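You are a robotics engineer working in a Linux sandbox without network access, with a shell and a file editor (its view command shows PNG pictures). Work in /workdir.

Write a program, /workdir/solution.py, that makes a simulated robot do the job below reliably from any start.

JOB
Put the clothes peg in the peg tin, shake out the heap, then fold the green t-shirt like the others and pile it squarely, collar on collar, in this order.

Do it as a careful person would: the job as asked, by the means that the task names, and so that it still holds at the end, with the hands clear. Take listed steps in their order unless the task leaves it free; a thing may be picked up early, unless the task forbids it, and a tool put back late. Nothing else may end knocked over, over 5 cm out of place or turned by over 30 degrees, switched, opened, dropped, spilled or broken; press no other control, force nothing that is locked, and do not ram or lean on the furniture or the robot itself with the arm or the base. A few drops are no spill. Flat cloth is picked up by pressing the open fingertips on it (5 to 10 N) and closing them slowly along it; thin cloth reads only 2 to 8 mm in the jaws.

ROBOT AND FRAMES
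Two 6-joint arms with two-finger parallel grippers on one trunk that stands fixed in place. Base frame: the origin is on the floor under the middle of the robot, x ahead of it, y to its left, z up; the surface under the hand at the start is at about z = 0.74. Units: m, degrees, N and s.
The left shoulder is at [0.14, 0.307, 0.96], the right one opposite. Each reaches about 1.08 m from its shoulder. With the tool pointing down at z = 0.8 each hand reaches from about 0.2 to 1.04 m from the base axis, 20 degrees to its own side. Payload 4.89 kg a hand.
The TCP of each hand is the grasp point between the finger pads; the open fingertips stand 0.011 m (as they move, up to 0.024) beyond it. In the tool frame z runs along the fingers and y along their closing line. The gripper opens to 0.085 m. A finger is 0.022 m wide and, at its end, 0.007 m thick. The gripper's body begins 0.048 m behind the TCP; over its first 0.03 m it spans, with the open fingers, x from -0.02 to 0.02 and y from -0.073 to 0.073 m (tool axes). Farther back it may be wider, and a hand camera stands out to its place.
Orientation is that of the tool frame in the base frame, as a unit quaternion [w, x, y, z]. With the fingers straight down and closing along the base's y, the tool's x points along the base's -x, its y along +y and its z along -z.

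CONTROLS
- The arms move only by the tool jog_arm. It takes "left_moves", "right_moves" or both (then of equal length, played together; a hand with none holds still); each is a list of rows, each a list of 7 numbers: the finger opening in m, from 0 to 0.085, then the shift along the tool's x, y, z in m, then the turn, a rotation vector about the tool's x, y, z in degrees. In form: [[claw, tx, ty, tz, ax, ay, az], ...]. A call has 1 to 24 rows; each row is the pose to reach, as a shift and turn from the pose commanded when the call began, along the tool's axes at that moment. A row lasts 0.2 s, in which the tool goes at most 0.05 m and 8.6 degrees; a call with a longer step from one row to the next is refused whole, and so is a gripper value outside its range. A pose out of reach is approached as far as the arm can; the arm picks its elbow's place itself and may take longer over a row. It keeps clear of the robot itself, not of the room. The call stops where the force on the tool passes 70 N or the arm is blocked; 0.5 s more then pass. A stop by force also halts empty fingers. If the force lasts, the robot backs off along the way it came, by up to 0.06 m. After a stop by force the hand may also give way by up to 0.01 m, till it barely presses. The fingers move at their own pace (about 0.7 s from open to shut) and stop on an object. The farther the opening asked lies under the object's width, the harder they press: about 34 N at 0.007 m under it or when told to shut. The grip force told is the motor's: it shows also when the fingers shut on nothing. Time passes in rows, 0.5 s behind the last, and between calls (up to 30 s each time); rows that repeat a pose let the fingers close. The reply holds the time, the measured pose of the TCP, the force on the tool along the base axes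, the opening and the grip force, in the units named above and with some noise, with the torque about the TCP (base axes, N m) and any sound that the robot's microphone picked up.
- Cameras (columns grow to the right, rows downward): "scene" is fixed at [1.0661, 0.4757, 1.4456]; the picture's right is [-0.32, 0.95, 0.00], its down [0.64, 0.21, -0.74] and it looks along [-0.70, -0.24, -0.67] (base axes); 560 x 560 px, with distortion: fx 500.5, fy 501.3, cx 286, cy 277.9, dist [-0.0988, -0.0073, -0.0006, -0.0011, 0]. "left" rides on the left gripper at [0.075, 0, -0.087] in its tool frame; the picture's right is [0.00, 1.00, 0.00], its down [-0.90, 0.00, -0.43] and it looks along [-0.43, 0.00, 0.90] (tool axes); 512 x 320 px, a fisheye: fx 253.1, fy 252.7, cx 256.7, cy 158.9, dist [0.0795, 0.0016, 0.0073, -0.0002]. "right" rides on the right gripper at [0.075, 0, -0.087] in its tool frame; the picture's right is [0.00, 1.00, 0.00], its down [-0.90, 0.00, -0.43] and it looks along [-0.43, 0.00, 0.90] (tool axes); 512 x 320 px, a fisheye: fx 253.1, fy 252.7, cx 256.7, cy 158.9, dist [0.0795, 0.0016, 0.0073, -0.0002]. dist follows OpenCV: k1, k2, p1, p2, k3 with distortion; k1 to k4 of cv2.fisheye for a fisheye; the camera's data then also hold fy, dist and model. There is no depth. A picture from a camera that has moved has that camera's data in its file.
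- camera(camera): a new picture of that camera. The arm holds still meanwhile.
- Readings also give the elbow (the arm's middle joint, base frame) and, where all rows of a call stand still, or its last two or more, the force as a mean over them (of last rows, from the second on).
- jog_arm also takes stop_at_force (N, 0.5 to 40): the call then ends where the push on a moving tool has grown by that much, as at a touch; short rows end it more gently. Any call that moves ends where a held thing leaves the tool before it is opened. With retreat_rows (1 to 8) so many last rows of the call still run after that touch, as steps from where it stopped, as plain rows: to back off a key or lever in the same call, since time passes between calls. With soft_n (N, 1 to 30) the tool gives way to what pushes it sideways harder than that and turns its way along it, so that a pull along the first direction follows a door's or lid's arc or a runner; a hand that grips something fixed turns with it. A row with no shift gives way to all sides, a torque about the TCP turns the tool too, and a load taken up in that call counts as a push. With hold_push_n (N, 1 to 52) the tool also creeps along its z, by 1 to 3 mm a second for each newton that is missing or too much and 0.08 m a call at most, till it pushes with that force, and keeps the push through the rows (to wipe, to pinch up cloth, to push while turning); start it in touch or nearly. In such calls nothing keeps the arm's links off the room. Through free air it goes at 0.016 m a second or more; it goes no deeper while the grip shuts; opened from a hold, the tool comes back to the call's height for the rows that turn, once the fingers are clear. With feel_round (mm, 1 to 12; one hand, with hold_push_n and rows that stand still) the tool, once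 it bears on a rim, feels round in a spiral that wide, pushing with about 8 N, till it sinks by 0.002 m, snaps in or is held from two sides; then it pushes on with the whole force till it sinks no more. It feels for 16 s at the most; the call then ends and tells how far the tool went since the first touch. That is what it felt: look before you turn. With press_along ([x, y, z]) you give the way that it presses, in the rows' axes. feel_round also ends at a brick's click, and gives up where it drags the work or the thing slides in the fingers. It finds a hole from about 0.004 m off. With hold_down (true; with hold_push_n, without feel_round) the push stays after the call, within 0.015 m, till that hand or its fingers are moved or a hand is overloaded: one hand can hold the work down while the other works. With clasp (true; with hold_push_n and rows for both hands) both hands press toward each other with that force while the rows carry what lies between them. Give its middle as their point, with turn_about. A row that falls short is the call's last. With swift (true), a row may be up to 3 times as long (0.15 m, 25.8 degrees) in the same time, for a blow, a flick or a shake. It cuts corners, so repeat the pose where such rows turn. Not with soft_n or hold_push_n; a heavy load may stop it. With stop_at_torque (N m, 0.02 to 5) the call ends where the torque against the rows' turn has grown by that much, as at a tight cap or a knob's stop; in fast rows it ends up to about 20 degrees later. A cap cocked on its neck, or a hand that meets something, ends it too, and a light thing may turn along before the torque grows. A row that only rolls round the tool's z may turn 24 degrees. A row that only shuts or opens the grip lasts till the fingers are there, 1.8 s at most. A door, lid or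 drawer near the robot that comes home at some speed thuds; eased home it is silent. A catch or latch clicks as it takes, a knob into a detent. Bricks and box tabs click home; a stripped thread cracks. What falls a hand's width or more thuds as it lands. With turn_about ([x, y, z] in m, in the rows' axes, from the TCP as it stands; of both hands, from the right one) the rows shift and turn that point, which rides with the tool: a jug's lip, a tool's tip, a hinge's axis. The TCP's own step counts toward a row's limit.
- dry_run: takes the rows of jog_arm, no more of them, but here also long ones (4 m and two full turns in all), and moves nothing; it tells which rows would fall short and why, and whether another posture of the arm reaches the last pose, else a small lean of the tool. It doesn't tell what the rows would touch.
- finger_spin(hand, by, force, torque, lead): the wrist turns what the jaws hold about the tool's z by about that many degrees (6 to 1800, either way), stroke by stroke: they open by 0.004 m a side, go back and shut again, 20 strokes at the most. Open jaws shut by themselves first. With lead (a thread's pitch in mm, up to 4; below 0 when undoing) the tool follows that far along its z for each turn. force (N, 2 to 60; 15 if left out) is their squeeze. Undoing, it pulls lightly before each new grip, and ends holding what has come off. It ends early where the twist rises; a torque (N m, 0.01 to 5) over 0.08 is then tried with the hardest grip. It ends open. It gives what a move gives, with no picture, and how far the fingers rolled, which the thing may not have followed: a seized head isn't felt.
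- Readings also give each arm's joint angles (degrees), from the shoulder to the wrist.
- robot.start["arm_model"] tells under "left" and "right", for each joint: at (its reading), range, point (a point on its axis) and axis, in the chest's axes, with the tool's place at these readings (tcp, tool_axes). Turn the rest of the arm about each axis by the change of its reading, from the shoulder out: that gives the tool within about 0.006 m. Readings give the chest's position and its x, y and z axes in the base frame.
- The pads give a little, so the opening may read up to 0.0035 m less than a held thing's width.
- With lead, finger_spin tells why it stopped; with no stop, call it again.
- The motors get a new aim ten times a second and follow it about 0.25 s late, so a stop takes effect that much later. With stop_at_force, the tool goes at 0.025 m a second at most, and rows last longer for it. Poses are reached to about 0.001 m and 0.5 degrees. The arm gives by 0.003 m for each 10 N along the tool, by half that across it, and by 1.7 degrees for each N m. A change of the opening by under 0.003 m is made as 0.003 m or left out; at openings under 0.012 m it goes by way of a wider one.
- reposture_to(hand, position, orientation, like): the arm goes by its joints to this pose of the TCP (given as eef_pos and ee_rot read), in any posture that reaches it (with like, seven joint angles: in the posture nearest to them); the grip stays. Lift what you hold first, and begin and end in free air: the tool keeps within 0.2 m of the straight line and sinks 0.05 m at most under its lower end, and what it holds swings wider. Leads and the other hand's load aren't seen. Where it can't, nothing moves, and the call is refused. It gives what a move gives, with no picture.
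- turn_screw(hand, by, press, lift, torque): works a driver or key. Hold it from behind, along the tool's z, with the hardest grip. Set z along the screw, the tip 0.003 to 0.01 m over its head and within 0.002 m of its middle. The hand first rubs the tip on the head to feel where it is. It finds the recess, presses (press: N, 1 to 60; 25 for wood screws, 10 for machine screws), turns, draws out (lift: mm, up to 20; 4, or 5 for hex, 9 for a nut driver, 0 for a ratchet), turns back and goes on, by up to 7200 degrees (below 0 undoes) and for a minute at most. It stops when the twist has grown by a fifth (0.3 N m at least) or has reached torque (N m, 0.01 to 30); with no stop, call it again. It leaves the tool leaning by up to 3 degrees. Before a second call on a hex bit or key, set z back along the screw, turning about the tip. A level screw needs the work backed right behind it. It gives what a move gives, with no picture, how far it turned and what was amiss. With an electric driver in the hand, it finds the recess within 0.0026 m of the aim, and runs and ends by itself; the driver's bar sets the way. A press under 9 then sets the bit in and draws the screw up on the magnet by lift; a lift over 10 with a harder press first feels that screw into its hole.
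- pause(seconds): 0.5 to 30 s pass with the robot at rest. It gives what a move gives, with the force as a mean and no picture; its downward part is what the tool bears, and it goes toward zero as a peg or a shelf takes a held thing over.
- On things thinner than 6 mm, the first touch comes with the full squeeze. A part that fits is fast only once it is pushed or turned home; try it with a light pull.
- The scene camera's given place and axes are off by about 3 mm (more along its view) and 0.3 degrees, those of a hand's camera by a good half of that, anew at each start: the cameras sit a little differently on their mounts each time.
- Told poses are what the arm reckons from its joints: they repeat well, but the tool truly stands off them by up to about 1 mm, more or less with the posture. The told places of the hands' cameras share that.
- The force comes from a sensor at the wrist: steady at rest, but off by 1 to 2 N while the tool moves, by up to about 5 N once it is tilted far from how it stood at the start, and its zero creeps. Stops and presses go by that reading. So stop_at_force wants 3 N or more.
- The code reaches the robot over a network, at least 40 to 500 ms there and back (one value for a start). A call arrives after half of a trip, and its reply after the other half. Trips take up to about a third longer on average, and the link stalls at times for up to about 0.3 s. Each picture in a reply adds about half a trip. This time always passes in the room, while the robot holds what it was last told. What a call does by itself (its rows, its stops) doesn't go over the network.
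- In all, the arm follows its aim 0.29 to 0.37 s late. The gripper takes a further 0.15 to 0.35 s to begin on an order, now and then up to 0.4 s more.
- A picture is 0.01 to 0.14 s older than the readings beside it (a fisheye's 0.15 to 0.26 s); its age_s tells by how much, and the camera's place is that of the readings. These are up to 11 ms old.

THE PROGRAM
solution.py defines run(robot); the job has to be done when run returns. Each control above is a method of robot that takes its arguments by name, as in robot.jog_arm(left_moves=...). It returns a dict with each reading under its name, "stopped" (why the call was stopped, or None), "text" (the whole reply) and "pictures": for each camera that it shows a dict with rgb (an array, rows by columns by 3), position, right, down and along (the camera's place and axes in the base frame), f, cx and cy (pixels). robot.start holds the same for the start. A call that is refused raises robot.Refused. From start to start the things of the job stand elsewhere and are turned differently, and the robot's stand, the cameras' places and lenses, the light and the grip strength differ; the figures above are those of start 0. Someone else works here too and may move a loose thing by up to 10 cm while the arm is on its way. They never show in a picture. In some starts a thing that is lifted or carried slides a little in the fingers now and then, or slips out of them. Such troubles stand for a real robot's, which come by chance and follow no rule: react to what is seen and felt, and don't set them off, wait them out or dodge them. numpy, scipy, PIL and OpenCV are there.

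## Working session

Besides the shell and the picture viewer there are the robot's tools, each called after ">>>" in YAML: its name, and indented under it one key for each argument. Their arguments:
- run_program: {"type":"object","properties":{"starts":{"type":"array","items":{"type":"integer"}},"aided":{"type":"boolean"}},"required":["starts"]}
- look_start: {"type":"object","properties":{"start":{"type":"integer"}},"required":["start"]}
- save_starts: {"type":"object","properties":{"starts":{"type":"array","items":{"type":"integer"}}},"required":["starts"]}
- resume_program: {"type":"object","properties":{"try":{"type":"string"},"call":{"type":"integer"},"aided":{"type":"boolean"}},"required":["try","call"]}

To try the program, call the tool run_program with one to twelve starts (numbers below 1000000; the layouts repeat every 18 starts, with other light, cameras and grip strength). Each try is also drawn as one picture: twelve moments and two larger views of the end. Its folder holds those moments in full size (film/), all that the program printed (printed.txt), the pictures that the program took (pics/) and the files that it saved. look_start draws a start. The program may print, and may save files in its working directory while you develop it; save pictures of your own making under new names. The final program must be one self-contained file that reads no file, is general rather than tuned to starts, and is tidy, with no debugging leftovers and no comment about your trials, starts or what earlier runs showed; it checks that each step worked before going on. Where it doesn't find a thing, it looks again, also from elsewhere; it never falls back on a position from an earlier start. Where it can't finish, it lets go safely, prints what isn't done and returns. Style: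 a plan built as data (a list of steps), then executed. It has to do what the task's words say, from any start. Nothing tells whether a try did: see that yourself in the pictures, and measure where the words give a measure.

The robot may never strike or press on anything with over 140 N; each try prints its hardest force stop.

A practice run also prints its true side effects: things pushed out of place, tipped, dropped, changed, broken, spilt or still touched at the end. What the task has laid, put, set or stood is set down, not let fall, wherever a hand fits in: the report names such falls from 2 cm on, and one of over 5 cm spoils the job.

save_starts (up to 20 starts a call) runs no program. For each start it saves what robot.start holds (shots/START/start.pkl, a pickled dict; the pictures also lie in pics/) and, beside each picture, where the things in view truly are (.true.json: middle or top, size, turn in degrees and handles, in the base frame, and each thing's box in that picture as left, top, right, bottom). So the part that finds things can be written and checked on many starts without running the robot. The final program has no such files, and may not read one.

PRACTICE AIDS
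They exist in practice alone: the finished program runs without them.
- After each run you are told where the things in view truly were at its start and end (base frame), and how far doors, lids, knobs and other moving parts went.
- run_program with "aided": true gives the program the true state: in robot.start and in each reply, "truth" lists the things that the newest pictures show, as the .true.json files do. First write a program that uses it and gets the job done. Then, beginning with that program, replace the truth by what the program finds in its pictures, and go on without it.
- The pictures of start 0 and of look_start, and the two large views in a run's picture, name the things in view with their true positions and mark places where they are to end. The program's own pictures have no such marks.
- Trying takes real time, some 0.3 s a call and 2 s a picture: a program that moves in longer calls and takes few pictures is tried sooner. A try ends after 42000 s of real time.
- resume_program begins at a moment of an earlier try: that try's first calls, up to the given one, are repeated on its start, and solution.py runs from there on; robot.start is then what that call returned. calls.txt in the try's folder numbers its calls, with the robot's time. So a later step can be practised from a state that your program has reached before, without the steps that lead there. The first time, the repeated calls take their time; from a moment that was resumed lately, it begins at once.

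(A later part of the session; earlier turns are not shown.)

```bash
cd /workdir && sed -n 1,380p src/e_job.py
```

```text
# ---------------------------------------------------------------- the job

STILL = {"rows": 1}
HIGH = SHIRT_LENGTH + 0.04
FLAP = 0.21
OVER_RIM = TIN_HEIGHT + 0.007
ROUNDED_EDGES = np.array([0.01, 0.008])
Rest = namedtuple("Rest", "frame height")


def shakes(leg_at):
    """Two sharp shakes; leg_at gives the leg that takes the hands so far ahead and up."""
    return [leg_at(0.07, 0.1) | {"pace": FLING}, STILL, leg_at(0, 0) | {"pace": FLING}, STILL] * 2


def hem_grips(left, right, hem_side):
    """Where each hand takes the hem, given its corners as the robot sees them; x points outward along the hem."""
    grips = {}
    for hand, corner in zip(HANDS, (left, right)):
        frame = Frame(corner, bearing(SIDE[hand] * (left - right)))
        grips[hand] = Frame(frame.base([-0.02, 0.018 * SIDE[hand] * hem_side]), frame.angle)
    return grips


class Job:
    """The steps of the job and what they have found out. The bench frame stands on the table's near edge,
    midway between the pile and the tin, with x running away from the robot."""

    def __init__(self, robot):
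        self.robot = robot
        self.arms = Arms(robot)
        self.bench = self.lane = self.pile = self.pile_top = self.tin = self.peg = None
        self.tints = {}
        self.span = self.next_hand = self.hem_side = self.body = self.half = None
        self.rest = self.pile_out_of_reach = self.pile_home = None
        self.leniency = 1.0

    @property
    def table(self):
        return self.arms.table

    def above(self, place, height):
        return np.r_[place[:2], self.table + height]

    # ------------------------------------------------------------ looking

    def view(self, camera):
        picture = self.robot.camera(camera=camera)["pictures"][camera]
        return View(picture, camera not in HANDS or self.arms.gap(camera) > 0.08, self.tints.get(camera))

    def survey(self, middle):
        """Pictures of the table round a place, from both empty hands."""
        x = np.clip(middle[0] - 0.1, 0.4, 0.58)
        self.arms.move({hand: Goal(self.above([x, middle[1] + 0.22 * SIDE[hand]], 0.55), pointing_down(0, -12), OPEN)
                        for hand in HANDS}, STILL)
        return [self.view(hand) for hand in HANDS]

    def peer_goal(self, hand, place, height, ahead=0.04):
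        """The pose from which a hand's camera looks on a place as steeply as the arm's reach allows."""
        for pitch in range(-15, 25, 3):
            shift = ahead - height * np.tan(np.radians(pitch + 15))
            goal = Goal(self.above(place + [shift, 0], height), pointing_down(0, pitch), OPEN)
            if not self.arms.must_lean(hand, goal):
                break
        return goal

    def find_things(self):
        whole_table = dict(middle=[0.65, 0], half_size=np.array([0.55, 1.0]), cell=0.004)
        heap, self.tints["scene"] = find_heap(Chart([self.view("scene")], self.table + 0.06, [0.7, 0], np.array([0.38, 0.5]), 0.005))
        heap = np.array([0.6, 0.0]) if heap is None else heap
        for offset in ([0.6, 0], [0.5, -0.12], [0.68, 0.12]):
            views = self.survey(np.add(offset, [0, heap[1]]))
            for hand, view in zip(HANDS, views):
                view.tints = self.tints[hand] = find_heap(Chart([view], self.table + 0.06, heap, 0.3, 0.005))[1]
            if not all(view.tints for view in views):
                continue
            self.tints["scene"] = self.tints["scene"] or self.tints["right"]
            low, high = (Chart(views, self.table + height, **whole_table) for height in (0.008, TIN_HEIGHT))
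            self.peg, self.tin, self.pile = find_peg(low), find_tin(high), find_pile(high)
            SHOW('things', high, peg=self.peg, tin=self.tin, pile=self.pile)  #dbg
            if self.peg and self.tin and self.pile:
                things = np.vstack([self.pile_corners(), self.peg.origin, self.tin.origin])
                self.bench = find_table_edge(low, things)
                return
        raise Setback("the heap, the peg, the tin and the pile aren't all to be seen")

    def pile_corners(self):
        return self.pile.frame.base(SQUARE * [self.pile.length, self.pile.width])

    def look_at_pile(self):
        for _ in range(3):
            expected = self.pile.frame.origin
            self.arms.move({"right": self.peer_goal("right", expected, 0.42)}, STILL)
            chart = Chart([self.view("right")], self.pile_top - 0.005, expected, 0.36)
            pile = find_pile(chart) or find_pile(Chart(self.survey(expected + [0, 0.3]), self.pile_top, expected, 0.5))
            SHOW('pile', chart, pile=pile)  #dbg
            if pile:
                self.pile = pile
                if length(pile.frame.origin - expected) < 0.03:
                    return
        raise Setback("the pile isn't to be seen")

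    def measure_pile(self):
        self.pile_top = self.table + 0.04
        self.look_at_pile()
        self.arms.move({"right": Goal(self.above(self.pile.frame.origin, 0.1), pointing_down(), 0.03)})
        self.pile_top = self.arms.touch_down("right", 0.11)
        self.arms.move(self.arms.shifted(["right"], 0.08 * UP))
        self.look_at_pile()

    # ------------------------------------------------------------ the peg

    def search_for_peg(self, near):
        for offset in ([0, 0], [-0.1, -0.15], [0.1, 0.1]):
            peg = find_peg(Chart(self.survey(near + [0.05, -0.22] + offset), self.table + 0.008, near, 0.45, 0.004))
            if peg:
                return peg
        raise Setback("the peg is no longer to be seen")

    def look_at_peg(self):
        """Comes down over the peg in two stages, and starts anew if it has been moved meanwhile."""
        arms, heights = self.arms, [0.2, 0.075]
        for _ in range(8):
            expected, raised = self.peg.origin, TIN_HEIGHT * self.is_over_tin(self.peg.origin)
            arms.move({"left": Goal(self.above(expected, raised + heights[0]), self.peg_rotation(), OPEN)}, STILL)
            chart = Chart([self.view("left")], self.table + raised + 0.01, expected, 0.18, 0.0015)
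            peg = find_peg(chart)
            SHOW('peg', chart, peg=peg)  #dbg
            if peg and length(peg.origin - expected) < 0.02:
                heights.pop(0)
            else:
                heights = [0.2, 0.075]
                arms.move({"left": Goal(self.above(expected, 0.2))})
            self.peg = peg or self.search_for_peg(expected)
            if not heights:
                return
        raise Setback("the peg doesn't keep still")

    def peg_rotation(self):
        return pointing_down(self.arms.easy_yaw("left", self.peg.origin, self.peg.angle))

    def lower_left_hand(self, place, rotation, opening):
        """Goes to a place just clear of the tin's rim and then down; gives the height of what is touched there."""
        self.arms.move({"left": Goal(self.above(place, OVER_RIM), rotation, opening), "rows": 3}, pace=GENTLE)
        return self.arms.touch_down("left", OVER_RIM + 0.025)

    def is_over_tin(self, places):
        return np.abs(self.tin.local(places)).max(-1) < TIN_WIDTH / 2

    def draw_peg_clear(self):
        """Draws the peg away from the tin with the fingertips, if there is no room for a finger between them."""
        fingers = along_lines(self.peg.base(SQUARE * [0.035, 0.085]))
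        if self.is_over_tin(fingers).any() and not self.is_over_tin(self.peg.origin):
            away = unit(self.peg.origin - self.tin.origin)
            self.lower_left_hand(self.peg.origin + 0.005 * away, self.peg_rotation(), PEG_GRIP)
            self.arms.move(self.arms.shifted(["left"], np.r_[0.05 * away, 0]), pace=Pace(0.008, 8), hold_push_n=4)
            self.arms.move(self.arms.shifted(["left"], 0.07 * UP), pace=GENTLE)
            self.look_at_peg()

    def pick_up_peg(self):
        """Takes the peg from the table, or from the tin's rim if it has slipped onto that."""
        arms, place, ground = self.arms, self.peg.origin, self.table
        if self.is_over_tin(place):
            arms.move({"left": Goal(self.above(place, TIN_HEIGHT), self.peg_rotation(), 0.04)}, pace=GENTLE)
        else:
            ground = self.lower_left_hand(place, self.peg_rotation(), 0.04)
        arms.move(arms.shifted(["left"], 0.002 * UP), {"left": Goal(opening=PEG_GRIP)}, {"rows": 3}, pace=GENTLE)
        if not self.holds_peg():
            raise Setback("the peg isn't between the fingers")
        arms.table = ground
        arms.move({"left": Goal(self.above(place, OVER_RIM))}, pace=GENTLE)

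    def tin_from_afar(self):
        """The tin as the fixed camera finds it, or else as it was last seen."""
        return find_tin(Chart([self.view("scene")], self.table + 0.035, self.tin.origin, 0.25)) or self.tin

    def look_at_tin(self):
        """Centres the left hand's camera over the tin; gives the chart of what it sees there."""
        height = 0.2
        for _ in range(4):
            expected, yaw = self.tin.origin, self.tin_yaw()
            self.arms.move({"left": Goal(self.above(expected + 0.06 * heading(yaw), height), pointing_down(yaw, -8),
                                         OPEN)}, STILL)
            chart = Chart([self.view("left")], self.table + TIN_HEIGHT, expected, 0.22, 0.002)
            tin = find_tin(chart)
            SHOW('tin', chart, tin=tin)  #dbg
            self.tin = tin or self.tin_from_afar()
            if tin and length(tin.origin - expected) < 0.025:
                return chart
            height += 0.0 if tin else 0.08
        raise Setback("the tin isn't to be seen")

    def tin_yaw(self):
        """The yaw at which the held peg lies along a diagonal of the tin."""
        return self.arms.easy_yaw("left", self.tin.origin, self.tin.angle + 45, 90)

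    def put_peg_in_tin(self):
        if length(self.tin_from_afar().origin - self.tin.origin) > 0.025:
            raise Setback("the tin has been moved")
        if self.lower_left_hand(self.tin.origin, pointing_down(self.tin_yaw()), PEG_GRIP) > self.table + 0.018:
            raise Setback("the peg didn't get down to the tin's floor")
        self.let_go_of_peg()

    def let_go_of_peg(self):
        self.arms.move({"left": Goal(opening=0.028)}, {"rows": 3}, pace=GENTLE)
        self.arms.move(self.arms.shifted(["left"], 0.09 * UP), {"left": Goal(opening=OPEN)}, pace=GENTLE)

    def holds_peg(self):
        return abs(self.arms.opening["left"] - PEG_GRIP) < 1e-4 and 0.0095 < self.arms.gap("left") < 0.025

    def peg_is_in_tin(self):
        return lies_in_tin(self.look_at_tin(), self.tin)

    def stow_peg(self):
        if not self.peg_is_in_tin():
            self.look_at_peg()
            self.draw_peg_clear()
            self.pick_up_peg()
            self.put_peg_in_tin()
            if not self.peg_is_in_tin():
                raise Setback("the peg isn't in the tin")
        self.mark_lane()

    # ------------------------------------------------------------ the room on the table

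    def mark_lane(self):
        right = self.bench.local(self.pile_corners())[:, 1].max()
        left = self.bench.local(self.tin.base(SQUARE * TIN_WIDTH))[:, 1].min()
        self.bench = Frame(self.bench.base([0, (left + right) / 2]), self.bench.angle)
        self.lane = left - right

    def at(self, depth, side, height):
        return self.above(self.bench.base([depth, side]), height)

    def depth_of(self, x):
        """The depth on the bench that lies this far ahead of the robot."""
        return (x - self.bench.origin[0]) / self.bench.axes[0, 0]

    @property
    def hang_depth(self):
        return max(0.17, self.depth_of(0.5))

    @property
    def trail_depth(self):
        return max(0.04, self.depth_of(0.34))

    def from_pile(self, places):
        """How far places are from the pile; negative on it."""
        return (np.abs(self.pile.frame.local(places)) - [self.pile.length / 2, self.pile.width / 2]).max(-1)

    def room(self, places):
        """How far places are from the pile, from the tin and from the sides of the lane behind them."""
        from_tin = np.abs(self.tin.local(places)).max(-1) - TIN_WIDTH / 2
        return np.min([self.from_pile(places), from_tin, 0.32 - np.abs(self.bench.local(places)[..., 1])], axis=0)

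    # ------------------------------------------------------------ handling cloth

    def see_shirt(self, depth=0.38, height=0.005):
        middle = self.bench.base([depth, 0])
        return Outline(Chart(self.survey(middle), self.table + height, middle, np.array([0.52, 0.65])))

    def pinch(self, grips, coming_turns):
        """Pinches up the cloth at a frame for each hand, closing across the frame's x.
        The wrists are set so that they can make their coming turns."""
        arms, over, down = self.arms, {}, {"pace": STEADY}
        for hand, grip in grips.items():
            yaw = arms.easy_yaw(hand, grip.origin, grip.angle, coming_turn=coming_turns[hand])
            ground = self.pile_top if self.from_pile(grip.origin) < 0.02 else self.table
            over[hand] = Goal(np.r_[grip.origin, ground + 0.13], pointing_down(yaw), 0.05)
            down[hand] = Goal(np.r_[grip.origin, ground + 0.008])
        arms.move(over, down)
        if any(length(grip.local(arms.position[hand])) > 0.03 for hand, grip in grips.items()):
            raise Setback("a hand can't get to the cloth")
        with suppress(Setback):
            arms.move({"rows": 6}, arms.shifted(grips, 0.004 * UP, SHUT) | {"rows": 4}, pace=GENTLE, hold_push_n=7)
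        if not all(arms.holds(hand) for hand in grips):
            arms.move(arms.shifted(grips, 0.001 * UP, SHUT), {"rows": 3}, pace=GENTLE)
        if not all(arms.holds(hand) for hand in grips):
            raise Setback("a pinch caught no cloth")

    def take_corners(self, tips):
        """Pinches up a corner for each hand and turns it to point away from the other hand."""
        arms, grips = self.arms, {}
        for hand, tip in tips.items():
            onto_table = max(0, 0.022 - self.bench.local(tip.origin)[0]) * self.bench.axes[0]
            places = along_lines([tip.origin, tip.base([-0.07, 0])]) + onto_table
            free = self.room(places) > 0.035
            if not free.any():
                raise Setback("the shirt's tip lies where it can't be pinched")
            place = places[free][0]
            upright = arms.upright_margin(hand, place) > -0.02
            grips[hand] = Frame(place, tip.angle if upright else np.degrees(arms.reach[hand].azimuth(place)))
        turns = {hand: wrap(self.bench.angle + 90 * SIDE[hand] - tip.angle) for hand, tip in tips.items()}
        self.pinch(grips, turns)
        arms.move({hand: Goal(self.above(tip.base([-0.04, 0]), 0.14),
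                              Rotation.from_euler("z", turns[hand], degrees=True) * arms.wished[hand])
                   for hand, tip in tips.items()})

    def check_hold(self, hands=HANDS):
        if not all(self.arms.holds(hand) for hand in hands):
            raise Setback("the shirt has slipped out of the fingers")

    def let_go(self, legs):
        self.check_hold()
        self.arms.move(*legs, pace=GENTLE)

    # ------------------------------------------------------------ shaking out

    def grab_heap(self, hand):
        arms = self.arms
        outline = self.see_shirt(0.3, 0.04)
        room = np.maximum(self.room(outline.points) - 0.06, -self.from_pile(outline.points) - 0.03)
        fit = np.min([outline.depth(outline.points), room,
                      arms.upright_margin(hand, outline.points), self.bench.local(outline.points)[:, 0] - 0.04], axis=0)
        grip = Frame(outline.points[fit.argmax()], self.bench.angle + 90)
        SHOW('heap', outline.chart, mask=outline.mask, dots=[grip.origin])  #dbg
        if outline.area < 0.2 * SHIRT_AREA:
            rotation = pointing_down(arms.easy_yaw(hand, grip.origin, grip.angle))
            arms.move({hand: Goal(self.above(grip.origin, 0.2), rotation), OTHER[hand]: self.watch_goal(OTHER[hand])},
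                      {hand: Goal(self.above(grip.origin, 0.06)), "pace": STEADY}, {hand: Goal(opening=SHUT)}, {"rows": 2})
            if arms.holds(hand):
                return
        arms.move({OTHER[hand]: self.watch_goal(OTHER[hand])})
        self.pinch({hand: grip}, {hand: 0})

    def watch_goal(self, hand):
        """The pose from which a hand sees the shirt hang from the other one."""
        return Goal(self.at(self.hang_depth - 0.03, 0.44 * SIDE[hand], 0.27),
                    pointing_down(self.bench.angle - 10 * SIDE[hand], 0, -60 * SIDE[hand]), OPEN)

    def hang(self, hand):
        """Lets the shirt hang free from one hand; gives how far down it reaches."""
        arms, other, side = self.arms, OTHER[hand], SIDE[hand]
        legs = [{hand: Goal(self.at(self.hang_depth, 0.12 * side, 0.4))}]
        if arms.holds(other):
            arms.move(legs.pop() | {other: Goal(self.at(self.hang_depth, -0.18 * side, 0.3))})
            self.check_hold([hand])
            legs = [{other: Goal(opening=OPEN)}, {"rows": 2}]
        arms.move(*legs, {hand: Goal(self.at(self.hang_depth, 0, 0.88)), other: self.watch_goal(other)}, {"rows": 3})
        self.check_hold([hand])
        view = self.view(other)
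        drops, depths = np.meshgrid(np.arange(0, 0.95, 0.005), np.arange(-0.2, 0.2, 0.005), indexing="ij")
        plane = arms.position[hand] - drops[..., None] * UP + depths[..., None] * np.r_[self.bench.axes[0], 0]
        cloth = patches(cv2.remap(view.shirt() * view.clear, view.project(plane), None, cv2.INTER_LINEAR) > 0.5, 100)
        DBG('hang', drops[cloth[0]].max() if cloth else 0)  #dbg
        return drops[cloth[0]].max() if cloth else SHIRT_LENGTH / 2

    def see_trailed(self, hand, near, height, *legs):
        """Runs the legs; then a free hand looks at the part of the shirt that lies near a place."""
        self.arms.move(*legs, {hand: self.peer_goal(hand, near + [0, 0.05 * SIDE[hand]], height, 0)}, STILL)
        self.check_hold([OTHER[hand]])
        return Outline(Chart([self.view(hand)], self.table + 0.006, near, 0.4))

    def lowest_tip(self, hand):
        """Lets the shirt hang from one hand, trails its lowest tip onto the table and finds it there."""
        depth, side = self.hang_depth, SIDE[hand]
        self.span = self.hang(hand)
        outline = self.see_trailed(
            OTHER[hand], self.bench.base([depth, -0.07 * side]), 0.27,
            {hand: Goal(self.at(depth, -0.1 * side, self.span + 0.01)), "rows": 4},
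            {hand: Goal(self.at(depth, 0.23 * side, max(0.14, self.span - 0.25))), "pace": STEADY})
        tip = outline.tip(self.bench.angle - 90 * side, 20)
        SHOW('tip', outline.chart, mask=outline.mask, dots=[tip.origin])  #dbg
        return tip

    def take_far_corners(self):
        """Passes the shirt from hand to hand by its lowest tip, till they hold two corners that lie far apart."""
        self.grab_heap("right")
        for count, hand in enumerate(("right", "left") * 2):
            self.take_corners({OTHER[hand]: self.lowest_tip(hand)})
            if count and self.span > 0.85 * SHIRT_LENGTH:
                self.next_hand = hand
                return
        raise Setback("the shirt doesn't come to hang at its full length")

    def trail(self, hand, width, drop):
        """Shakes the shirt between the hands and trails its lower part onto the table;
        one hand then lets go and looks at it."""
```

```bash
cd /workdir && sed -n 380,730p src/e_job.py; cat src/z_plan.py
```

```text
        one hand then lets go and looks at it."""
        arms, side = self.arms, SIDE[hand]

        def both(depth, height, apart=width, **timing):
            return {each: Goal(self.at(depth, SIDE[each] * apart / 2, height)) for each in HANDS} | timing

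        near, far = self.trail_depth, np.clip(self.depth_of(0.88), 0.38, 0.5)
        low = np.clip(drop + 0.05 - (far - near), 0.14, 0.2)
        arms.move(both(self.hang_depth, HIGH), *shakes(lambda ahead, up: both(self.hang_depth + ahead, HIGH + up)),
                  both(far + 0.04, max(0.54, drop + 0.08), rows=5))
        self.check_hold()
        arms.move(both(far - max(0, 0.48 - drop) / 2, drop), both(near, low, min(width, 0.56)), both(near, 0.1, 0.38),
                  pace=STEADY)
        return self.see_trailed(hand, self.bench.base([far - 0.06, 0]), 0.42, {hand: Goal(opening=OPEN)}, {"rows": 3},
                                {hand: Goal(self.at(near, 0.19 * side, 0.25)),
                                 OTHER[hand]: Goal(self.at(near, -0.24 * side, 0.11))})

    def tauten(self, hold, most, *where):
        """Draws the hands apart, at a place as Hold.at takes it, till the shirt is taut between them."""
        self.check_hold()
        if hold.width < most:
            self.arms.move(hold.at(*where, slack=hold.width - most), pace=Pace(0.01, 8), stop_at_force=3.5)
            hold.width = Hold(self.arms).width
            self.check_hold()
        DBG('width', hold.width)  #dbg

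    def stretch(self, most):
        """Lifts the shirt and draws it taut; gives how far apart the hands then are."""
        hold = Hold(self.arms, self.bench.angle)
        hold.width = np.clip(hold.width, 0.28, 0.73 * SHIRT_WIDTH)
        self.arms.move(hold.at(self.bench, self.hang_depth + 0.05, 0.3), hold.at(self.bench, self.hang_depth, HIGH))
        self.tauten(hold, most, self.bench, self.hang_depth, HIGH)
        return hold.width

    def take_hem(self):
        """The hands take the lowest corner in turn, till they hold both sleeves and the hem hangs lowest at its
        full width; then they take its two corners."""
        hand, width, drop = self.next_hand, self.span - 0.15, 0.38
        for count in range(8):
            outline = self.trail(hand, width, drop)
            extent = self.bench.local(outline.points)[:, 0].max() - self.trail_depth
            DBG('extent', extent)  #dbg
            if extent < 0.15:
                break
            corners = outline.corners(self.bench.angle, np.clip(extent - 0.16, 0.05, 0.2))
            share = length(np.subtract(*corners)) / SHIRT_WIDTH
            is_level = abs(self.bench.axes[0] @ np.subtract(*corners)) < 0.12
            is_hem = outline.is_square_end(*corners) and is_level and 0.8 < share < 1.05 and extent > 0.27
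            is_whole = is_hem and share > 0.93 - 0.003 * count
            tips = hem_grips(*corners, 1)
            if not is_whole:
                tips = {hand: outline.tip(self.bench.angle + 45 * SIDE[hand] * is_hem, 45)}
            SHOW('trail', outline.chart, mask=outline.mask, dots=[tip.origin for tip in tips.values()])  #dbg
            DBG('trail', hand, drop, *[self.bench.local(tip.origin) for tip in tips.values()])  #dbg
            if any(self.arms.shortfall(each, self.above(tip.origin, 0))[0] > 0.015 for each, tip in tips.items()):
                tips, is_hem, is_whole = {hand: self.lowest_tip(OTHER[hand])}, False, False
            if is_whole:
                self.arms.move({OTHER[hand]: Goal(opening=OPEN)}, {"rows": 3},
                               self.arms.shifted([OTHER[hand]], 0.13 * UP, OPEN))
            self.take_corners(tips)
            width = self.stretch(SHIRT_DIAGONAL - 2 * INSET) - 0.03
            if is_whole and width < SHIRT_WIDTH:
                return self.lay_by_hem(-1)
            hand = hand if is_hem else OTHER[hand]
            drop = np.interp(width, [0.43, 0.66], [0.6, 0.48]) if extent > 0.25 else 0.38
        raise Setback("the hands don't find the hem")

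    def lay_by_hem(self, hem_side):
        """Shakes the shirt by its hem and lays it out with the hem far from the robot (1) or near it (-1)."""
        hold, lane = Hold(self.arms, self.bench.angle), Frame(self.bench.base([0, -0.01]), self.bench.angle)
        hold.width -= 0.006
        if hem_side < 0:
            turn = hold.farthest(lane, 0.64, HIGH)
            start, end = turn - 0.42, np.clip(turn - 0.58, 0.02, 0.06)
            legs = [hold.at(lane, turn, HIGH - fall, 0.01, pace=FLING) for fall in (0, 0.02, 0.16)]
        else:
            end = hold.farthest(lane, 0.76, 0.01) - 0.04
            start, turn = self.hang_depth, max(end - SHIRT_LENGTH - 0.05, -0.05, self.depth_of(0.29))
            legs = [hold.at(lane, turn, HIGH, pace=STEADY), STILL, hold.at(lane, turn, min(0.56, 0.85 * (end - turn)))]
        self.arms.move(hold.at(lane, start, HIGH, 0.02),
                       *shakes(lambda ahead, up: hold.at(lane, start + ahead, HIGH + up, 0.02)), {"rows": 2})
        self.check_hold()
        self.arms.move(*legs, hold.at(lane, end - 0.13 * hem_side, 0.07))
        self.arms.move(hold.at(lane, end - 0.05 * hem_side, 0.012), hold.at(lane, end, 0.01), pace=GENTLE)
        self.let_go(hold.release(lane, end, 0.01, 0.025 * hem_side))
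        self.hem_side = hem_side

    def spread(self):
        """Takes the shirt up by its hem and lays it out anew, till it lies open and square with its front up.
        Laying it the other way round turns it over."""
        openest = 0.0
        for attempt in range(5):
            outline = self.see_shirt()
            self.body = body = find_body(outline, self.bench.angle + 90 + 90 * self.hem_side)
            SHOW('flat', outline.chart, mask=outline.mask, lines=[body.frame.base(np.array([[.32, .5], [0, .5], [0, 0], [body.reach, 0], [0, 0], [0, -.5], [.32, -.5]]) * [1, body.width])] if body else [])  #dbg
            if not body:
                break
            overhang = max(0, -self.bench.local(body.frame.base([0.94 * SHIRT_LENGTH, 0]))[0])
            openest = max(openest, outline.area / SHIRT_AREA + 0.7 * overhang / SHIRT_LENGTH)
            is_shaken_out = openest > 0.81 - 0.025 * attempt
            DBG('flat', outline.area / SHIRT_AREA, _L['shirt'] and _L['shirt']['lies_open'], openest, body.front_up, body.is_square)  #dbg
            if is_shaken_out and body.is_square and body.front_up:
                return
            if attempt and body.width < 0.86 * SHIRT_WIDTH:
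                break
            corners = outline.corners(body.frame.angle + 180)[::self.hem_side]
            self.take_corners(hem_grips(*corners, self.hem_side))
            if self.stretch(SHIRT_WIDTH + 0.03) > SHIRT_WIDTH + 0.02:
                break
            turn_over = not body.front_up and (attempt or is_shaken_out and body.is_square)
            self.lay_by_hem(-self.hem_side if turn_over else self.hem_side)
        raise Setback("the shirt doesn't come to lie open")

    # ------------------------------------------------------------ folding

    def crease_ends(self, half_length):
        """Where the hands pinch both layers of the halved shirt, from the middle of its fold, x toward the collar."""
        stations = 0.025, min(half_length - 0.075, SHIRT_LENGTH - half_length - 0.052)
        return {hand: np.array([x, -self.pile.width / 2]) for hand, x in zip(HANDS, stations)}

    def place_for_half(self, way):
        """Where to lay the halved shirt, turned toward the pile, so that both folds have the most room to spare.
        The frame stands on the fold with the left hand at +y; the collar lies along x times way."""
        arms, best = self.arms, (-np.inf, None)
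        origins = self.bench.base(np.mgrid[0.05:0.66:0.02, -0.1:0.26:0.02].reshape(2, -1).T)
        for turn in range(10, 91, 5):
            axes = Frame([0, 0], self.bench.angle - way * turn).axes
            margins = []
            for x, height in ((0.42 * way - 0.02, 0.38), (0, 0.015)):
                hands = {hand: origins + [x, 0.22 * SIDE[hand]] @ axes for hand in HANDS}
                margins.append(arms.elbow_room(**hands) - 0.19)
                for hand, places in hands.items():
                    points = np.c_[places, np.full(len(places), self.table + height)]
                    margins += [0.06 - 10 * arms.shortfall(hand, points), places[:, 0] - 0.25]
            for places in hands.values():
                margins += [self.room(places) - 0.05, self.bench.local(places)[:, 0] + 0.02]
            hands = {hand: origins + way * end @ axes for hand, end in self.crease_ends(self.pile.length).items()}
            margins.append(arms.elbow_room(**hands) - 0.18)
            for hand, places in hands.items():
                margins += [self.room(places) - 0.05, arms.upright_margin(hand, places) + 0.02,
                            self.bench.local(places)[:, 0] - 0.05]
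            for corner in (SQUARE + [0.5, 0]) * [way * self.pile.length, self.pile.width]:
                places = origins + corner @ axes
                margins += [self.room(places) + 0.02, 0.4 - np.abs(self.bench.local(places)[:, 0] - 0.38)]
            score = np.min(margins, axis=0) + 0.1 * np.minimum(margins, 0.1).mean(0)
            if score.max() > best[0]:
                best = (score.max(), Frame(origins[score.argmax()], self.bench.angle - way * turn))
                worst = np.array(margins)[:, score.argmax()]  #dbg
        DBG('half place', way, best[0], self.bench.local(best[1].origin), best[1].angle - self.bench.angle, np.argsort(worst)[:4], np.sort(worst)[:4])  #dbg
        return best[1]

    def fold_in_half(self):
        """Lifts the shirt by the middles of its sides and lays it down with the hem's half underneath."""
        body, way = self.body, -self.hem_side
        place = self.place_for_half(way)
        fold = body.reach - self.pile.length - 0.008
        sides = {hand: way * SIDE[hand] * (body.width / 2 - 0.022) for hand in HANDS}
        grips = {hand: Frame(body.frame.base([fold, y]), body.frame.angle + 90) for hand, y in sides.items()}
        here = Frame(body.frame.base([fold, 0]), body.frame.angle + 90 - 90 * way)
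        self.pinch(grips, dict.fromkeys(HANDS, wrap(place.angle - here.angle)))
        hold = Hold(self.arms)
        self.arms.move(hold.at(here, 0, 0.44), pace=STEADY)
        self.tauten(hold, SHIRT_WIDTH - 0.04, here, 0, 0.44)
        hold.width -= 0.004
        start = hold.farthest(place, 0.44 * way, 0.38)
        self.arms.move(hold.at(place, start, 0.42), STILL, pace=STEADY)
        self.check_hold()
        self.arms.move(hold.at(place, start, 0.35), hold.at(place, 0, 0.015), pace=STEADY)
        self.let_go(hold.release(place, 0, 0.015, -0.04 * way))
        self.half = Frame(place.origin, place.angle + 90 - 90 * way)

    def see_half(self):
        """The halved shirt: its frame, on the middle of the fold with x toward the collar, and its length."""
        outline = self.see_shirt(self.bench.local(self.half.base([0.15, 0]))[0])
        stations = np.linspace(-0.16, 0.16, 17)
        fold = outline.cuts(self.half, 1, stations)[:, 0]
        strokes = outline.chest_print()
        if np.isnan(fold).any() or strokes is None:
            raise Setback("the halved shirt isn't where it was laid")
        slope, offset = np.polyfit(stations, fold, 1)
        frame = Frame(self.half.base([offset, 0]), self.half.angle - np.degrees(np.arctan(slope)))
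        sides = np.median(outline.cuts(frame, 0, np.linspace(0.03, 0.07, 5)), axis=0)
        middle = (sides.mean() + frame.local(bounding_box(strokes)[0].origin)[1]) / 2
        frame = Frame(frame.base([0, middle]), frame.angle)
        half_length = outline.cuts(frame, 1, np.linspace(-0.12, 0.12, 31))[:, 1].max()
        SHOW('half', outline.chart, mask=outline.mask, pile=Pile(Frame(frame.base([half_length / 2, 0]), frame.angle), half_length, self.pile.width))  #dbg
        DBG('half', half_length, sides, middle, slope, offset, np.ptp(fold - slope * stations))  #dbg
        if abs(half_length - self.pile.length - 0.003) > 0.015 * self.leniency or np.ptp(sides) < 0.87 * SHIRT_WIDTH:
            self.leniency += 0.1
            raise Setback("the first fold isn't right")
        return frame, half_length

    def fold_sides(self):
        """Lifts the halved shirt along one crease and lays it down with both its sides turned under."""
        self.arms.move({"left": Goal(self.at(self.hang_depth, 0.25, 0.4))})
        self.look_at_pile()
        self.half, half_length = self.see_half()
        ends = self.crease_ends(half_length)
        self.lay_by_crease(self.half, ends, half_length / 2 - 0.004, 0.004, 0.008)

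    def laying_legs(self, hold, rest, station, slant, wider):
        """The legs that bring the hanging shirt over its place of rest, lay its lower side down going out,
        lay the remainder on that coming back, and let go."""
        width, top = self.pile.width + wider, rest.height
        edge = Frame(rest.frame.base([station, -self.pile.width / 2]), rest.frame.angle + 90)
        slanted = Frame(edge.base([0, -slant]), edge.angle)
        over = [hold.at(slanted, width - FLAP - 0.01, top + width + FLAP + 0.03)]
        out = [hold.at(slanted, width - 0.01 - left, top + width + left) for left in (FLAP - 0.01, -0.03)]
        back = [hold.at(edge, width / 2, top + width / 2 + 0.02), hold.at(edge, 0.021, top + 0.02)]
        return over, out, back, hold.release(edge, 0.021, top + 0.02, -0.035)

    def nearest_rest(self, hold, rest, *aims):
        """The nearest place of rest, going leftward from the given one, at which both arms can lay the shirt."""
        for shift, hold.pitch in product(np.arange(0, 0.3, 0.04), (0, -12, -24)):
            shifted = Rest(Frame(rest.frame.base([-shift, 0]), rest.frame.angle), rest.height)
            if self.arms.can_move(*chain(*self.laying_legs(hold, shifted, *aims))):
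                DBG('lay', shift, hold.pitch, *aims)  #dbg
                return shifted, shift
        raise Setback("both hands can't reach the pile")

    def lay_by_crease(self, frame, ends, middle, slant, wider):
        """Pinches the shirt at the ends of its near crease, given in a frame with the x of its middle, and lays
        it on the pile; or on the table for the time being, if the pile is out of reach."""
        arms, grips = self.arms, {hand: Frame(frame.base(end), frame.angle) for hand, end in ends.items()}
        self.pinch(grips, dict.fromkeys(HANDS, wrap(self.pile.frame.angle - frame.angle)))
        left, right = (grips[hand].origin for hand in HANDS)
        hold, here = Hold(arms), Frame((left + right) / 2, bearing(left - right) - 90)
        hold.width += 0.004
        arms.move(hold.at(here, 0.03, 0.15), hold.at(here, 0.1, self.pile.width + FLAP + 0.08), pace=STEADY)
        self.check_hold()
        aims = frame.local(here.origin)[0] - middle, slant, wider
        self.rest, self.pile_out_of_reach = self.nearest_rest(
            hold, Rest(self.pile.frame, self.pile_top - self.table), *aims)
        if self.pile_out_of_reach:
            behind = self.bench.base([self.bench.local(self.pile_corners())[:, 0].max() + 0.2, 0.02])
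            self.rest, _ = self.nearest_rest(hold, Rest(Frame(behind, self.pile.frame.angle), 0), *aims)
        over, out, back, release = self.laying_legs(hold, self.rest, *aims)
        arms.move(*over, {"rows": 3}, pace=STEADY)
        self.check_hold()
        arms.move(*out, pace=GENTLE)
        arms.move(*back, pace=GENTLE)
        self.let_go(release)
        arms.move(arms.shifted(HANDS, [0.12, 0, 0.12]), {"left": Goal(self.at(self.hang_depth, 0.35, 0.35))})

    def see_folded(self):
        place = self.rest.frame.origin
        self.arms.move({"right": self.peer_goal("right", place, 0.42)}, STILL)
        outline = Outline(Chart([self.view("right")], self.table + self.rest.height + 0.01, place, 0.45, 0.002))
        SHOW('final', outline.chart, mask=outline.mask, pile=self.pile._replace(frame=self.rest.frame))  #dbg
        DBG('final', _L['shirt'] and _L['shirt']['top_z'] - self.pile_top, outline.chart.area(outline.chart.of(View.pile) > 0.5))  #dbg
        return outline

    def misfit(self, outline):
        """How far the piled shirt is from neat: under 1 it is near enough to the pile in size and on all edges,
        and square, with crisp corners at the fold and nothing sticking out."""
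        frame, size = self.pile.frame, np.array([self.pile.length, self.pile.width]) + ROUNDED_EDGES
        local = frame.local(outline.points)
        edges = np.array([local.min(0) + size / 2, local.max(0) - size / 2])
        box, box_size = bounding_box(outline.points)
        cuts = [outline.cuts(box, axis, np.linspace(-0.45, 0.45, 31) * box_size[axis]) * [-1, 1] for axis in (0, 1)]
        sticks_out = np.nanmax(cuts, axis=1) - np.nanpercentile(cuts, 75, axis=1)
        corners = box.base(SQUARE * box_size)
        bluntness = -outline.depth(corners[frame.local(corners)[:, 0] < 0])
        DBG('fit', outline.area / box_size.prod(), *[(q.ravel() * 1000).round().astype(int) for q in (edges, box_size - size, sticks_out, bluntness[np.argsort(-frame.local(corners[frame.local(corners)[:, 0] < 0])[:, 1])])], wrap(box.angle - frame.angle, 180))  #dbg
        return max(np.abs(edges).max() / 0.018, np.abs(box_size - size).max() / 0.016, sticks_out.max() / 0.015,
                   (1 - outline.area / box_size.prod()) / 0.085, bluntness.max() / 0.025)

    def square_up(self):
        """Takes the folded shirt up by its near edge and lays it on the pile anew, till it lies squarely there."""
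        slant, wider = 0.004, 0.008
        for tries_left in reversed(range(3 + bool(self.pile_out_of_reach))):
            if self.pile_out_of_reach:
                self.pile_home = self.pile_home or self.pile.frame
                self.push_pile(self.pile.frame.base([-self.pile_out_of_reach - 0.04, 0]))
                self.look_at_pile()
            outline, frame = self.see_folded(), self.rest.frame
            if not self.pile_out_of_reach and self.misfit(outline) < self.leniency:
                return
            self.leniency += 0.03
            stations = np.linspace(-0.13, 0.1, 12)
            near, far = outline.cuts(frame, 0, stations).T
            fold = outline.cuts(frame, 1, np.median(near) + np.linspace(0.025, 0.22, 12))[:, 0]
            DBG('edges', near, far, fold)  #dbg
            if not tries_left or np.isnan(fold).any():
                break
            edge, collar = np.poly1d(np.polyfit(stations, near, 1)), frame.local(outline.points)[:, 0].max()
            ends = {hand: [x, edge(x) + 0.015] for hand, x in zip(HANDS, (fold[0] + 0.03, collar - 0.085))}
            slant += np.clip((fold[0] - fold[6:].min()) / 2, -0.01, 0.01)
            wider += np.clip((self.pile.width / 2 + 0.006 - np.median(far)) / 2, -0.01, 0.01)
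            self.lay_by_crease(frame, ends, (fold[0] + collar) / 2, slant, wider)
        raise Setback("the shirt doesn't lie neatly on the pile")

    def push_pile(self, goal):
        """Slides the pile along its length to a place, with the tips of the open fingers against one end."""
        arms, frame = self.arms, self.pile.frame
        way = np.sign(frame.local(goal)[0])
        behind = -way * frame.axes[0]
        reach = self.pile.length / 2 + 0.02
        arms.move({"right": Goal(self.above(frame.origin + (reach + 0.03) * behind, 0.17),
                                 pointing_down(frame.angle, 12 * (way > 0)), OPEN)},
                  {"right": Goal(self.above(frame.origin + (reach + 0.03) * behind, 0.008 - drawn_back(OPEN))),
                   "pace": GENTLE})
        arms.move({"right": Goal(np.r_[goal + reach * behind, arms.position["right"][2]])},
                  pace=GENTLE, stop_at_force=28)
        self.pile = self.pile._replace(frame=Frame(arms.position["right"][:2] - reach * behind, frame.angle))
        arms.move(arms.shifted(["right"], np.r_[0.03 * behind, 0]), arms.shifted(["right"], np.r_[0.03 * behind, 0.17]))
        DBG('pushed')  #dbg

    def return_pile(self):
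        """Slides the pile back, if it had to be drawn within reach."""
        if not self.pile_home:
            return
        for _ in range(3):
            self.push_pile(self.pile_home.origin)
            self.rest = self.rest._replace(frame=self.pile.frame)
            box = bounding_box(self.see_folded().points)[0]
            turn = wrap(box.angle - self.pile_home.angle, 180)
            self.pile = self.pile._replace(frame=Frame(box.origin, self.pile_home.angle + turn))
            if abs(self.pile_home.local(box.origin)[0]) < 0.025:
                self.pile_home = None
                return
        raise Setback("the pile isn't back in its place")

    def check_peg(self):
        self.stow_peg()

    def recover(self):
        """Sets down whatever the hands hold, the peg where it lay and the shirt in the lane, lifts them clear
        and slides the pile back to its place."""
        arms = self.arms
        if self.holds_peg():
            arms.move({"left": Goal(self.above(arms.position["left"], OVER_RIM))}, pace=GENTLE)
            self.lower_left_hand(self.peg.origin, self.peg_rotation(), PEG_GRIP)
            self.let_go_of_peg()
        holding = [hand for hand in HANDS if arms.holds(hand)]
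        arms.move({hand: Goal(np.maximum(arms.position[hand], [0, -np.inf, self.table + 0.1])) for hand in HANDS},
                  {hand: Goal(np.maximum(arms.position[hand], [0.38, -np.inf, self.table + 0.2])) for hand in HANDS},
                  pace=STEADY)
        if holding:
            sides = {hand: SIDE[hand] * (0.14 * (len(holding) - 1) if hand in holding else 0.35) for hand in HANDS}
            arms.move({hand: Goal(self.at(self.hang_depth + 0.2, sides[hand], 0.6), pointing_down()) for hand in HANDS},
                      {hand: Goal(self.at(0.15, sides[hand], 0.07)) for hand in holding})
        arms.move({hand: Goal(opening=OPEN) for hand in HANDS}, {"rows": 3})
        if holding:
            arms.move(arms.shifted(holding, 0.15 * UP))
        if self.pile_home:
            self.arms.move({"left": Goal(self.at(self.hang_depth, 0.35, 0.35))})
            self.push_pile(self.pile_home.origin)
            self.pile_home = None


# ---------------------------------------------------------------- the plan

Step = namedtuple("Step", "name action back_to")
PLAN = [
    Step("find the things", Job.find_things, Job.find_things),
    Step("measure the pile", Job.measure_pile, Job.find_things),
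    Step("put the peg in the tin", Job.stow_peg, Job.stow_peg),
    Step("take the shirt by two far corners", Job.take_far_corners, Job.take_far_corners),
    Step("take it by its hem", Job.take_hem, Job.take_far_corners),
    Step("shake it out and spread it", Job.spread, Job.take_far_corners),
    Step("fold it in half", Job.fold_in_half, Job.take_far_corners),
    Step("fold its sides under", Job.fold_sides, Job.take_far_corners),
    Step("get it squarely on the pile", Job.square_up, Job.take_far_corners),
    Step("leave the pile in its place", Job.return_pile, Job.return_pile),
    Step("see that the peg is still in the tin", Job.check_peg, Job.check_peg),
]
MOST_SETBACKS = 10


def run(robot):
    job = Job(robot)
    index = setbacks = 0
    index = RESUME(job)  #dbg
    while index < len(PLAN):
        step = PLAN[index]
        STEP(step.name, job)  #dbg
        try:
            step.action(job)
            index += 1
        except (Setback, robot.Refused) as setback:
            print(f"Setback in '{step.name}': {setback}")
            DBG('SETBACK', setback)  #dbg
            for _ in range(3):
                try:
                    job.recover()
                    break
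                except (Setback, robot.Refused):
                    continue
            setbacks += 1
            if setbacks > MOST_SETBACKS:
                print("Not done: " + "; ".join(step.name for step in PLAN[index:]))
                return
            index = [other.action for other in PLAN].index(step.back_to)
    print("Done: the peg is in its tin and the green t-shirt lies folded on the pile.")
```

```bash
cd /workdir && cat dev/ed.py dev/build.py dev/full.py dev/res.py; echo ------; cat dev/hook.py; echo -----; cat dev/pl2.py; cat dev/sum.sh
```

```text
class Ed:
    def __init__(s,p): s.p='/workdir/'+p;s.s=open(s.p).read()
    def rep(s,a,b,n=1):
        assert s.s.count(a)==n,(a,s.s.count(a));s.s=s.s.replace(a,b);s.save()
    def block(s,a,b,new):
        i=s.s.index(a);j=s.s.index(b,i) if b else len(s.s);s.s=s.s[:i]+new+s.s[j:];s.save()
    def save(s): open(s.p,'w').write(s.s)
A,B,C,E,Z=(Ed('src/'+f) for f in ('a_head.py','b_arms.py','c_see.py','e_job.py','z_plan.py'))
import glob,sys,re
def source(dbg=True):
    s=''.join(open(f).read() for f in sorted(glob.glob('/workdir/src/*.py')))
    if not dbg: s=''.join(l for l in s.splitlines(True) if not l.rstrip().endswith('#dbg'))
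    return s
if __name__=='__main__':
    if sys.argv[1:]==['final']: s=source(False)
    else: s=source()+open('/workdir/dev/hook.py').read()+''.join(open(f).read() for f in sys.argv[1:])
    open('/workdir/solution.py','w').write(s);compile(s,'solution.py','exec');print(len(s.splitlines()),'lines')

_L['limit'] = 7500
"""python3 dev/res.py 009_start8:137 ... [extra.py]: debug build that can be resumed at these step starts."""
import sys,os
out=[];extra=[]
for a in sys.argv[1:]:
    if a.endswith('.py'): extra.append(a);continue
    t,c,*name=a.split(':');c=int(c)
    calls={int(l.split()[0]):float(l.split()[1]) for l in open(f'/workdir/runs/{t}/calls.txt') if l.split()[0].isdigit()}
    S=[l.rstrip('\n').split('\t') for l in open(f'/workdir/runs/{t}/states.txt')]
    s=[x for x in S if int(x[0])<=c][-1]
    out.append(f"({calls[c]},{(name[0] if name else s[1])!r},{s[2]},{s[3]},{s[4]},{s[5]},{c})");print(t,c,calls[c],s[0],s[1])
open('/tmp/states.py','w').write('_STATES=['+',\n'.join(out)+']\n')
os.system('python3 /workdir/dev/build.py /tmp/states.py '+' '.join(extra))
------


import time as _time, pickle as _pickle, traceback as _tb
np.set_printoptions(precision=3, suppress=True, linewidth=200)
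_L = {'f': None, 'n': 0, 't0': _time.time(), 'k': 0, 'limit': 4200, 'states': [], 'shirt': None}
class _TimeUp(BaseException): pass
def DBG(*a):
    if _L['f'] is None: _L['f'] = open('log.txt', 'w')
    print(*[round(float(x), 4) if isinstance(x, (float, np.floating)) else x for x in a], file=_L['f'], flush=True)
def _plain(v):
    if isinstance(v, Frame): return f'Frame({v.origin.round(5).tolist()},{v.angle:.3f})'
    if isinstance(v, tuple) and hasattr(v, '_fields'): return type(v).__name__ + '(' + ','.join(_plain(x) for x in v) + ')'
    if isinstance(v, np.ndarray): return f'np.array({v.round(5).tolist()})' if v.size < 400 else 'None'
    if isinstance(v, (float, np.floating)): return f'{v:.5f}'
    if isinstance(v, (bool, np.bool_)): return str(bool(v))
    if isinstance(v, dict): return '{' + ','.join(f'{k!r}:{_plain(x)}' for k, x in v.items()) + '}'
    if isinstance(v, (list, tuple)): return '[' + ','.join(_plain(x) for x in v) + ']'
    return repr(v) if isinstance(v, (int, str, type(None))) else 'None'
def STEP(name, job):
    DBG(f'== STEP {name} after call {_L["n"]}')
    st = {k: v for k, v in vars(job).items() if k not in ('robot', 'arms')}
    with open('states.txt', 'a') as f:
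        print(_L['n'], name, _plain(st), _plain(job.table), _plain(job.arms.opening), _plain({h: r.as_quat() for h, r in job.arms.wished.items()}), sep='\t', file=f)
def SHOW(tag, ch, peg=None, tin=None, pile=None, mask=None, dots=(), lines=()):
    im = np.ascontiguousarray(np.dstack([ch.of(lambda v: v.rgb[..., k]) for k in range(3)]).astype(np.uint8))
    def px(p): q = (np.asarray(p)[:2] - ch.corner) / ch.cell; return (int(round(q[1])), int(round(q[0])))
    def poly(pts, col): cv2.polylines(im, [np.array([px(p) for p in pts])], False, col, 1)
    def box(f, l, w, col): poly(f.base(np.array([[0, 0], [1, 0], [1, 1], [-1, 1], [-1, -1], [1, -1], [1, 0]]) * [l / 2, w / 2]), col)
    if mask is not None: cv2.drawContours(im, cv2.findContours(mask.astype(np.uint8), cv2.RETR_LIST, cv2.CHAIN_APPROX_NONE)[0], -1, (255, 0, 0), 1)
    if peg: box(peg, .074, .015, (0, 0, 255))
    if tin: box(tin, .1, .1, (0, 0, 255))
    if pile: box(pile.frame, pile.length, pile.width, (255, 0, 255))
    for l in lines: poly(l, (0, 255, 255))
    for d in dots: cv2.circle(im, px(d), 3, (255, 0, 255), -1)
    sh = _L.get('shirt')
    if sh and mask is not None:
        for k, c in enumerate(sh['own_corners'] + [sh['neck']]):
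            cv2.putText(im, 'HHSSN'[k], px(c), 0, 0.4, (255, 255, 0), 1); cv2.circle(im, px(c), 1, (255, 255, 0), -1)
        cv2.putText(im, str(sh['lies_open']), (3, im.shape[0] - 5), 0, 0.5, (255, 0, 0), 2)
    _L['k'] += 1
    cv2.imwrite(f's{_L["k"]:02d}_{tag}.png', im[:, :, ::-1])
    DBG(f'   show s{_L["k"]:02d}_{tag}', *[_plain(x) for x in (peg, tin, pile) if x])
class _Spy:
    def __init__(s, r): s.r = r; s.start = r.start; s.Refused = r.Refused
    def __getattr__(s, name):
        def call(**k):
            if _time.time() - _L['t0'] > _L['limit']: raise _TimeUp()
            l = getattr(s.r, name)(**k); _L['n'] += 1
            head = f"{_L['n']:3d}[{_time.time() - _L['t0']:4.0f}|{l.get('time_s', 0):5.1f}]"
            if name == 'camera':
                sh = [x for x in l.get('truth') or [] if 'green' in x['name']]
                _L['shirt'] = sh[0] if sh else _L.get('shirt')
                DBG(head, 'pic', k['camera'], *([str(sh[0][q]).replace(' ', '') for q in ('own_corners', 'neck', 'lies_open', 'top_z')] if sh else []))
                with open('truth.txt', 'a') as f: print(_L['n'], l.get('truth'), file=f)
            elif 'left_eef_pos' in l:
                extra = [x for x in l['text'].split('\n') if x and not x.startswith(('time_s', 'left_', 'right_', 'chest', 'left joints', 'right joints'))]
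                hs = [h for h in HANDS if k.get(h + '_moves')] or HANDS
                DBG(head, len(k.get(hs[0] + '_moves') or []), ''.join(q[:2] for q in k if 'moves' not in q),
                    *[f"{h[0]}:{np.array(l[h + '_eef_pos'])} F{np.round(l[h + '_ft_force']).astype(int)} g{l[h + '_finger_gap'] * 1000:.1f}" for h in hs], ' | '.join(extra)[:230])
            else: DBG(head, name, l['text'][:130].replace('\n',' '))
            return l
        return call
_run = run
def run(robot):
    try: _run(_Spy(robot))
    except _TimeUp: DBG('TIME UP')
    except Exception: DBG(_tb.format_exc())
    DBG('END')
_STATES = []
def RESUME(job):
    """When resumed, take up the state whose call left the hands where they are now."""
    if not job.robot.start.get('time_s'): return 0
    best = min(_STATES, key=lambda s: abs(s[0] - job.robot.start['time_s']))
    DBG('RESUME', best[0], job.robot.start['time_s'], best[1])
    _L['n'] = best[6]; vars(job).update(best[2]); job.arms.table = best[3]; job.arms.opening = best[4]
    job.arms.wished = {h: Rotation.from_quat(q) for h, q in best[5].items()}
    return [best[1] in s.name for s in PLAN].index(True)
-----
import u,re
from u import *
src=build.source()
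runs=[d for d in sorted(glob.glob('/workdir/runs/019*')+glob.glob('/workdir/runs/022*')+glob.glob('/workdir/runs/018_start[46]')) if os.path.basename(d) not in('022_start57','022_start39','022_start26','022_start27','022_start29','022_start33')]
st=pickle.load(open('/workdir/shots/0/start.pkl','rb'))
rows={d:'' for d in runs}
for way in (1,-1):
  for drag in (0.44,0.5,0.55):
    g={'SHOW':SHOW};out=[];g['DBG']=lambda *a:out.append(a)
    exec(src.replace('0.42 * way - 0.02',f'{drag} * way').replace('range(10, 91, 5)','range(0, 91, 5)'),g)
    for d in runs:
        S=[l.split('\t') for l in open(d+'/states.txt')];S=[s for s in S if 'far corners' in s[1]][0]
        J=g['Job'](types.SimpleNamespace(start=st));vars(J).update(eval(S[2],g));J.arms.table=float(S[3])
        J.place_for_half(way);o=out[-1];rows[d]+=f'| {o[2]*1000:4.0f} {o[4]:3.0f} m{o[5][0]:<2}'
for d in runs: print(d[-11:].replace('_start',':')[-5:],rows[d])
for d in "$@"; do echo "## $d $(grep -o '^ *[0-9]*\[[^]]*\]' $d/log.txt | grep -v ' 0.0\]' | tail -1)"; grep -E "^(== STEP|SETBACK|pushed|width|body|print|flat|half |lay|final|fit|TIME|Traceback|[A-Za-z]*Error)" $d/log.txt | grep -v "STEP \(find\|meas\|put\)" | sed -E 's/== STEP (.{1,9}).* after call /[\1 /; s/Body\(Frame\([^)]*\),/B(/; s/([0-9]\.[0-9]{3})[0-9]+/\1/g; s/a move was cut short: //; s/; the commanded.*//; s/  +/ /g' | cut -c1-110 | tr '\n' ';' ; echo; done
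```

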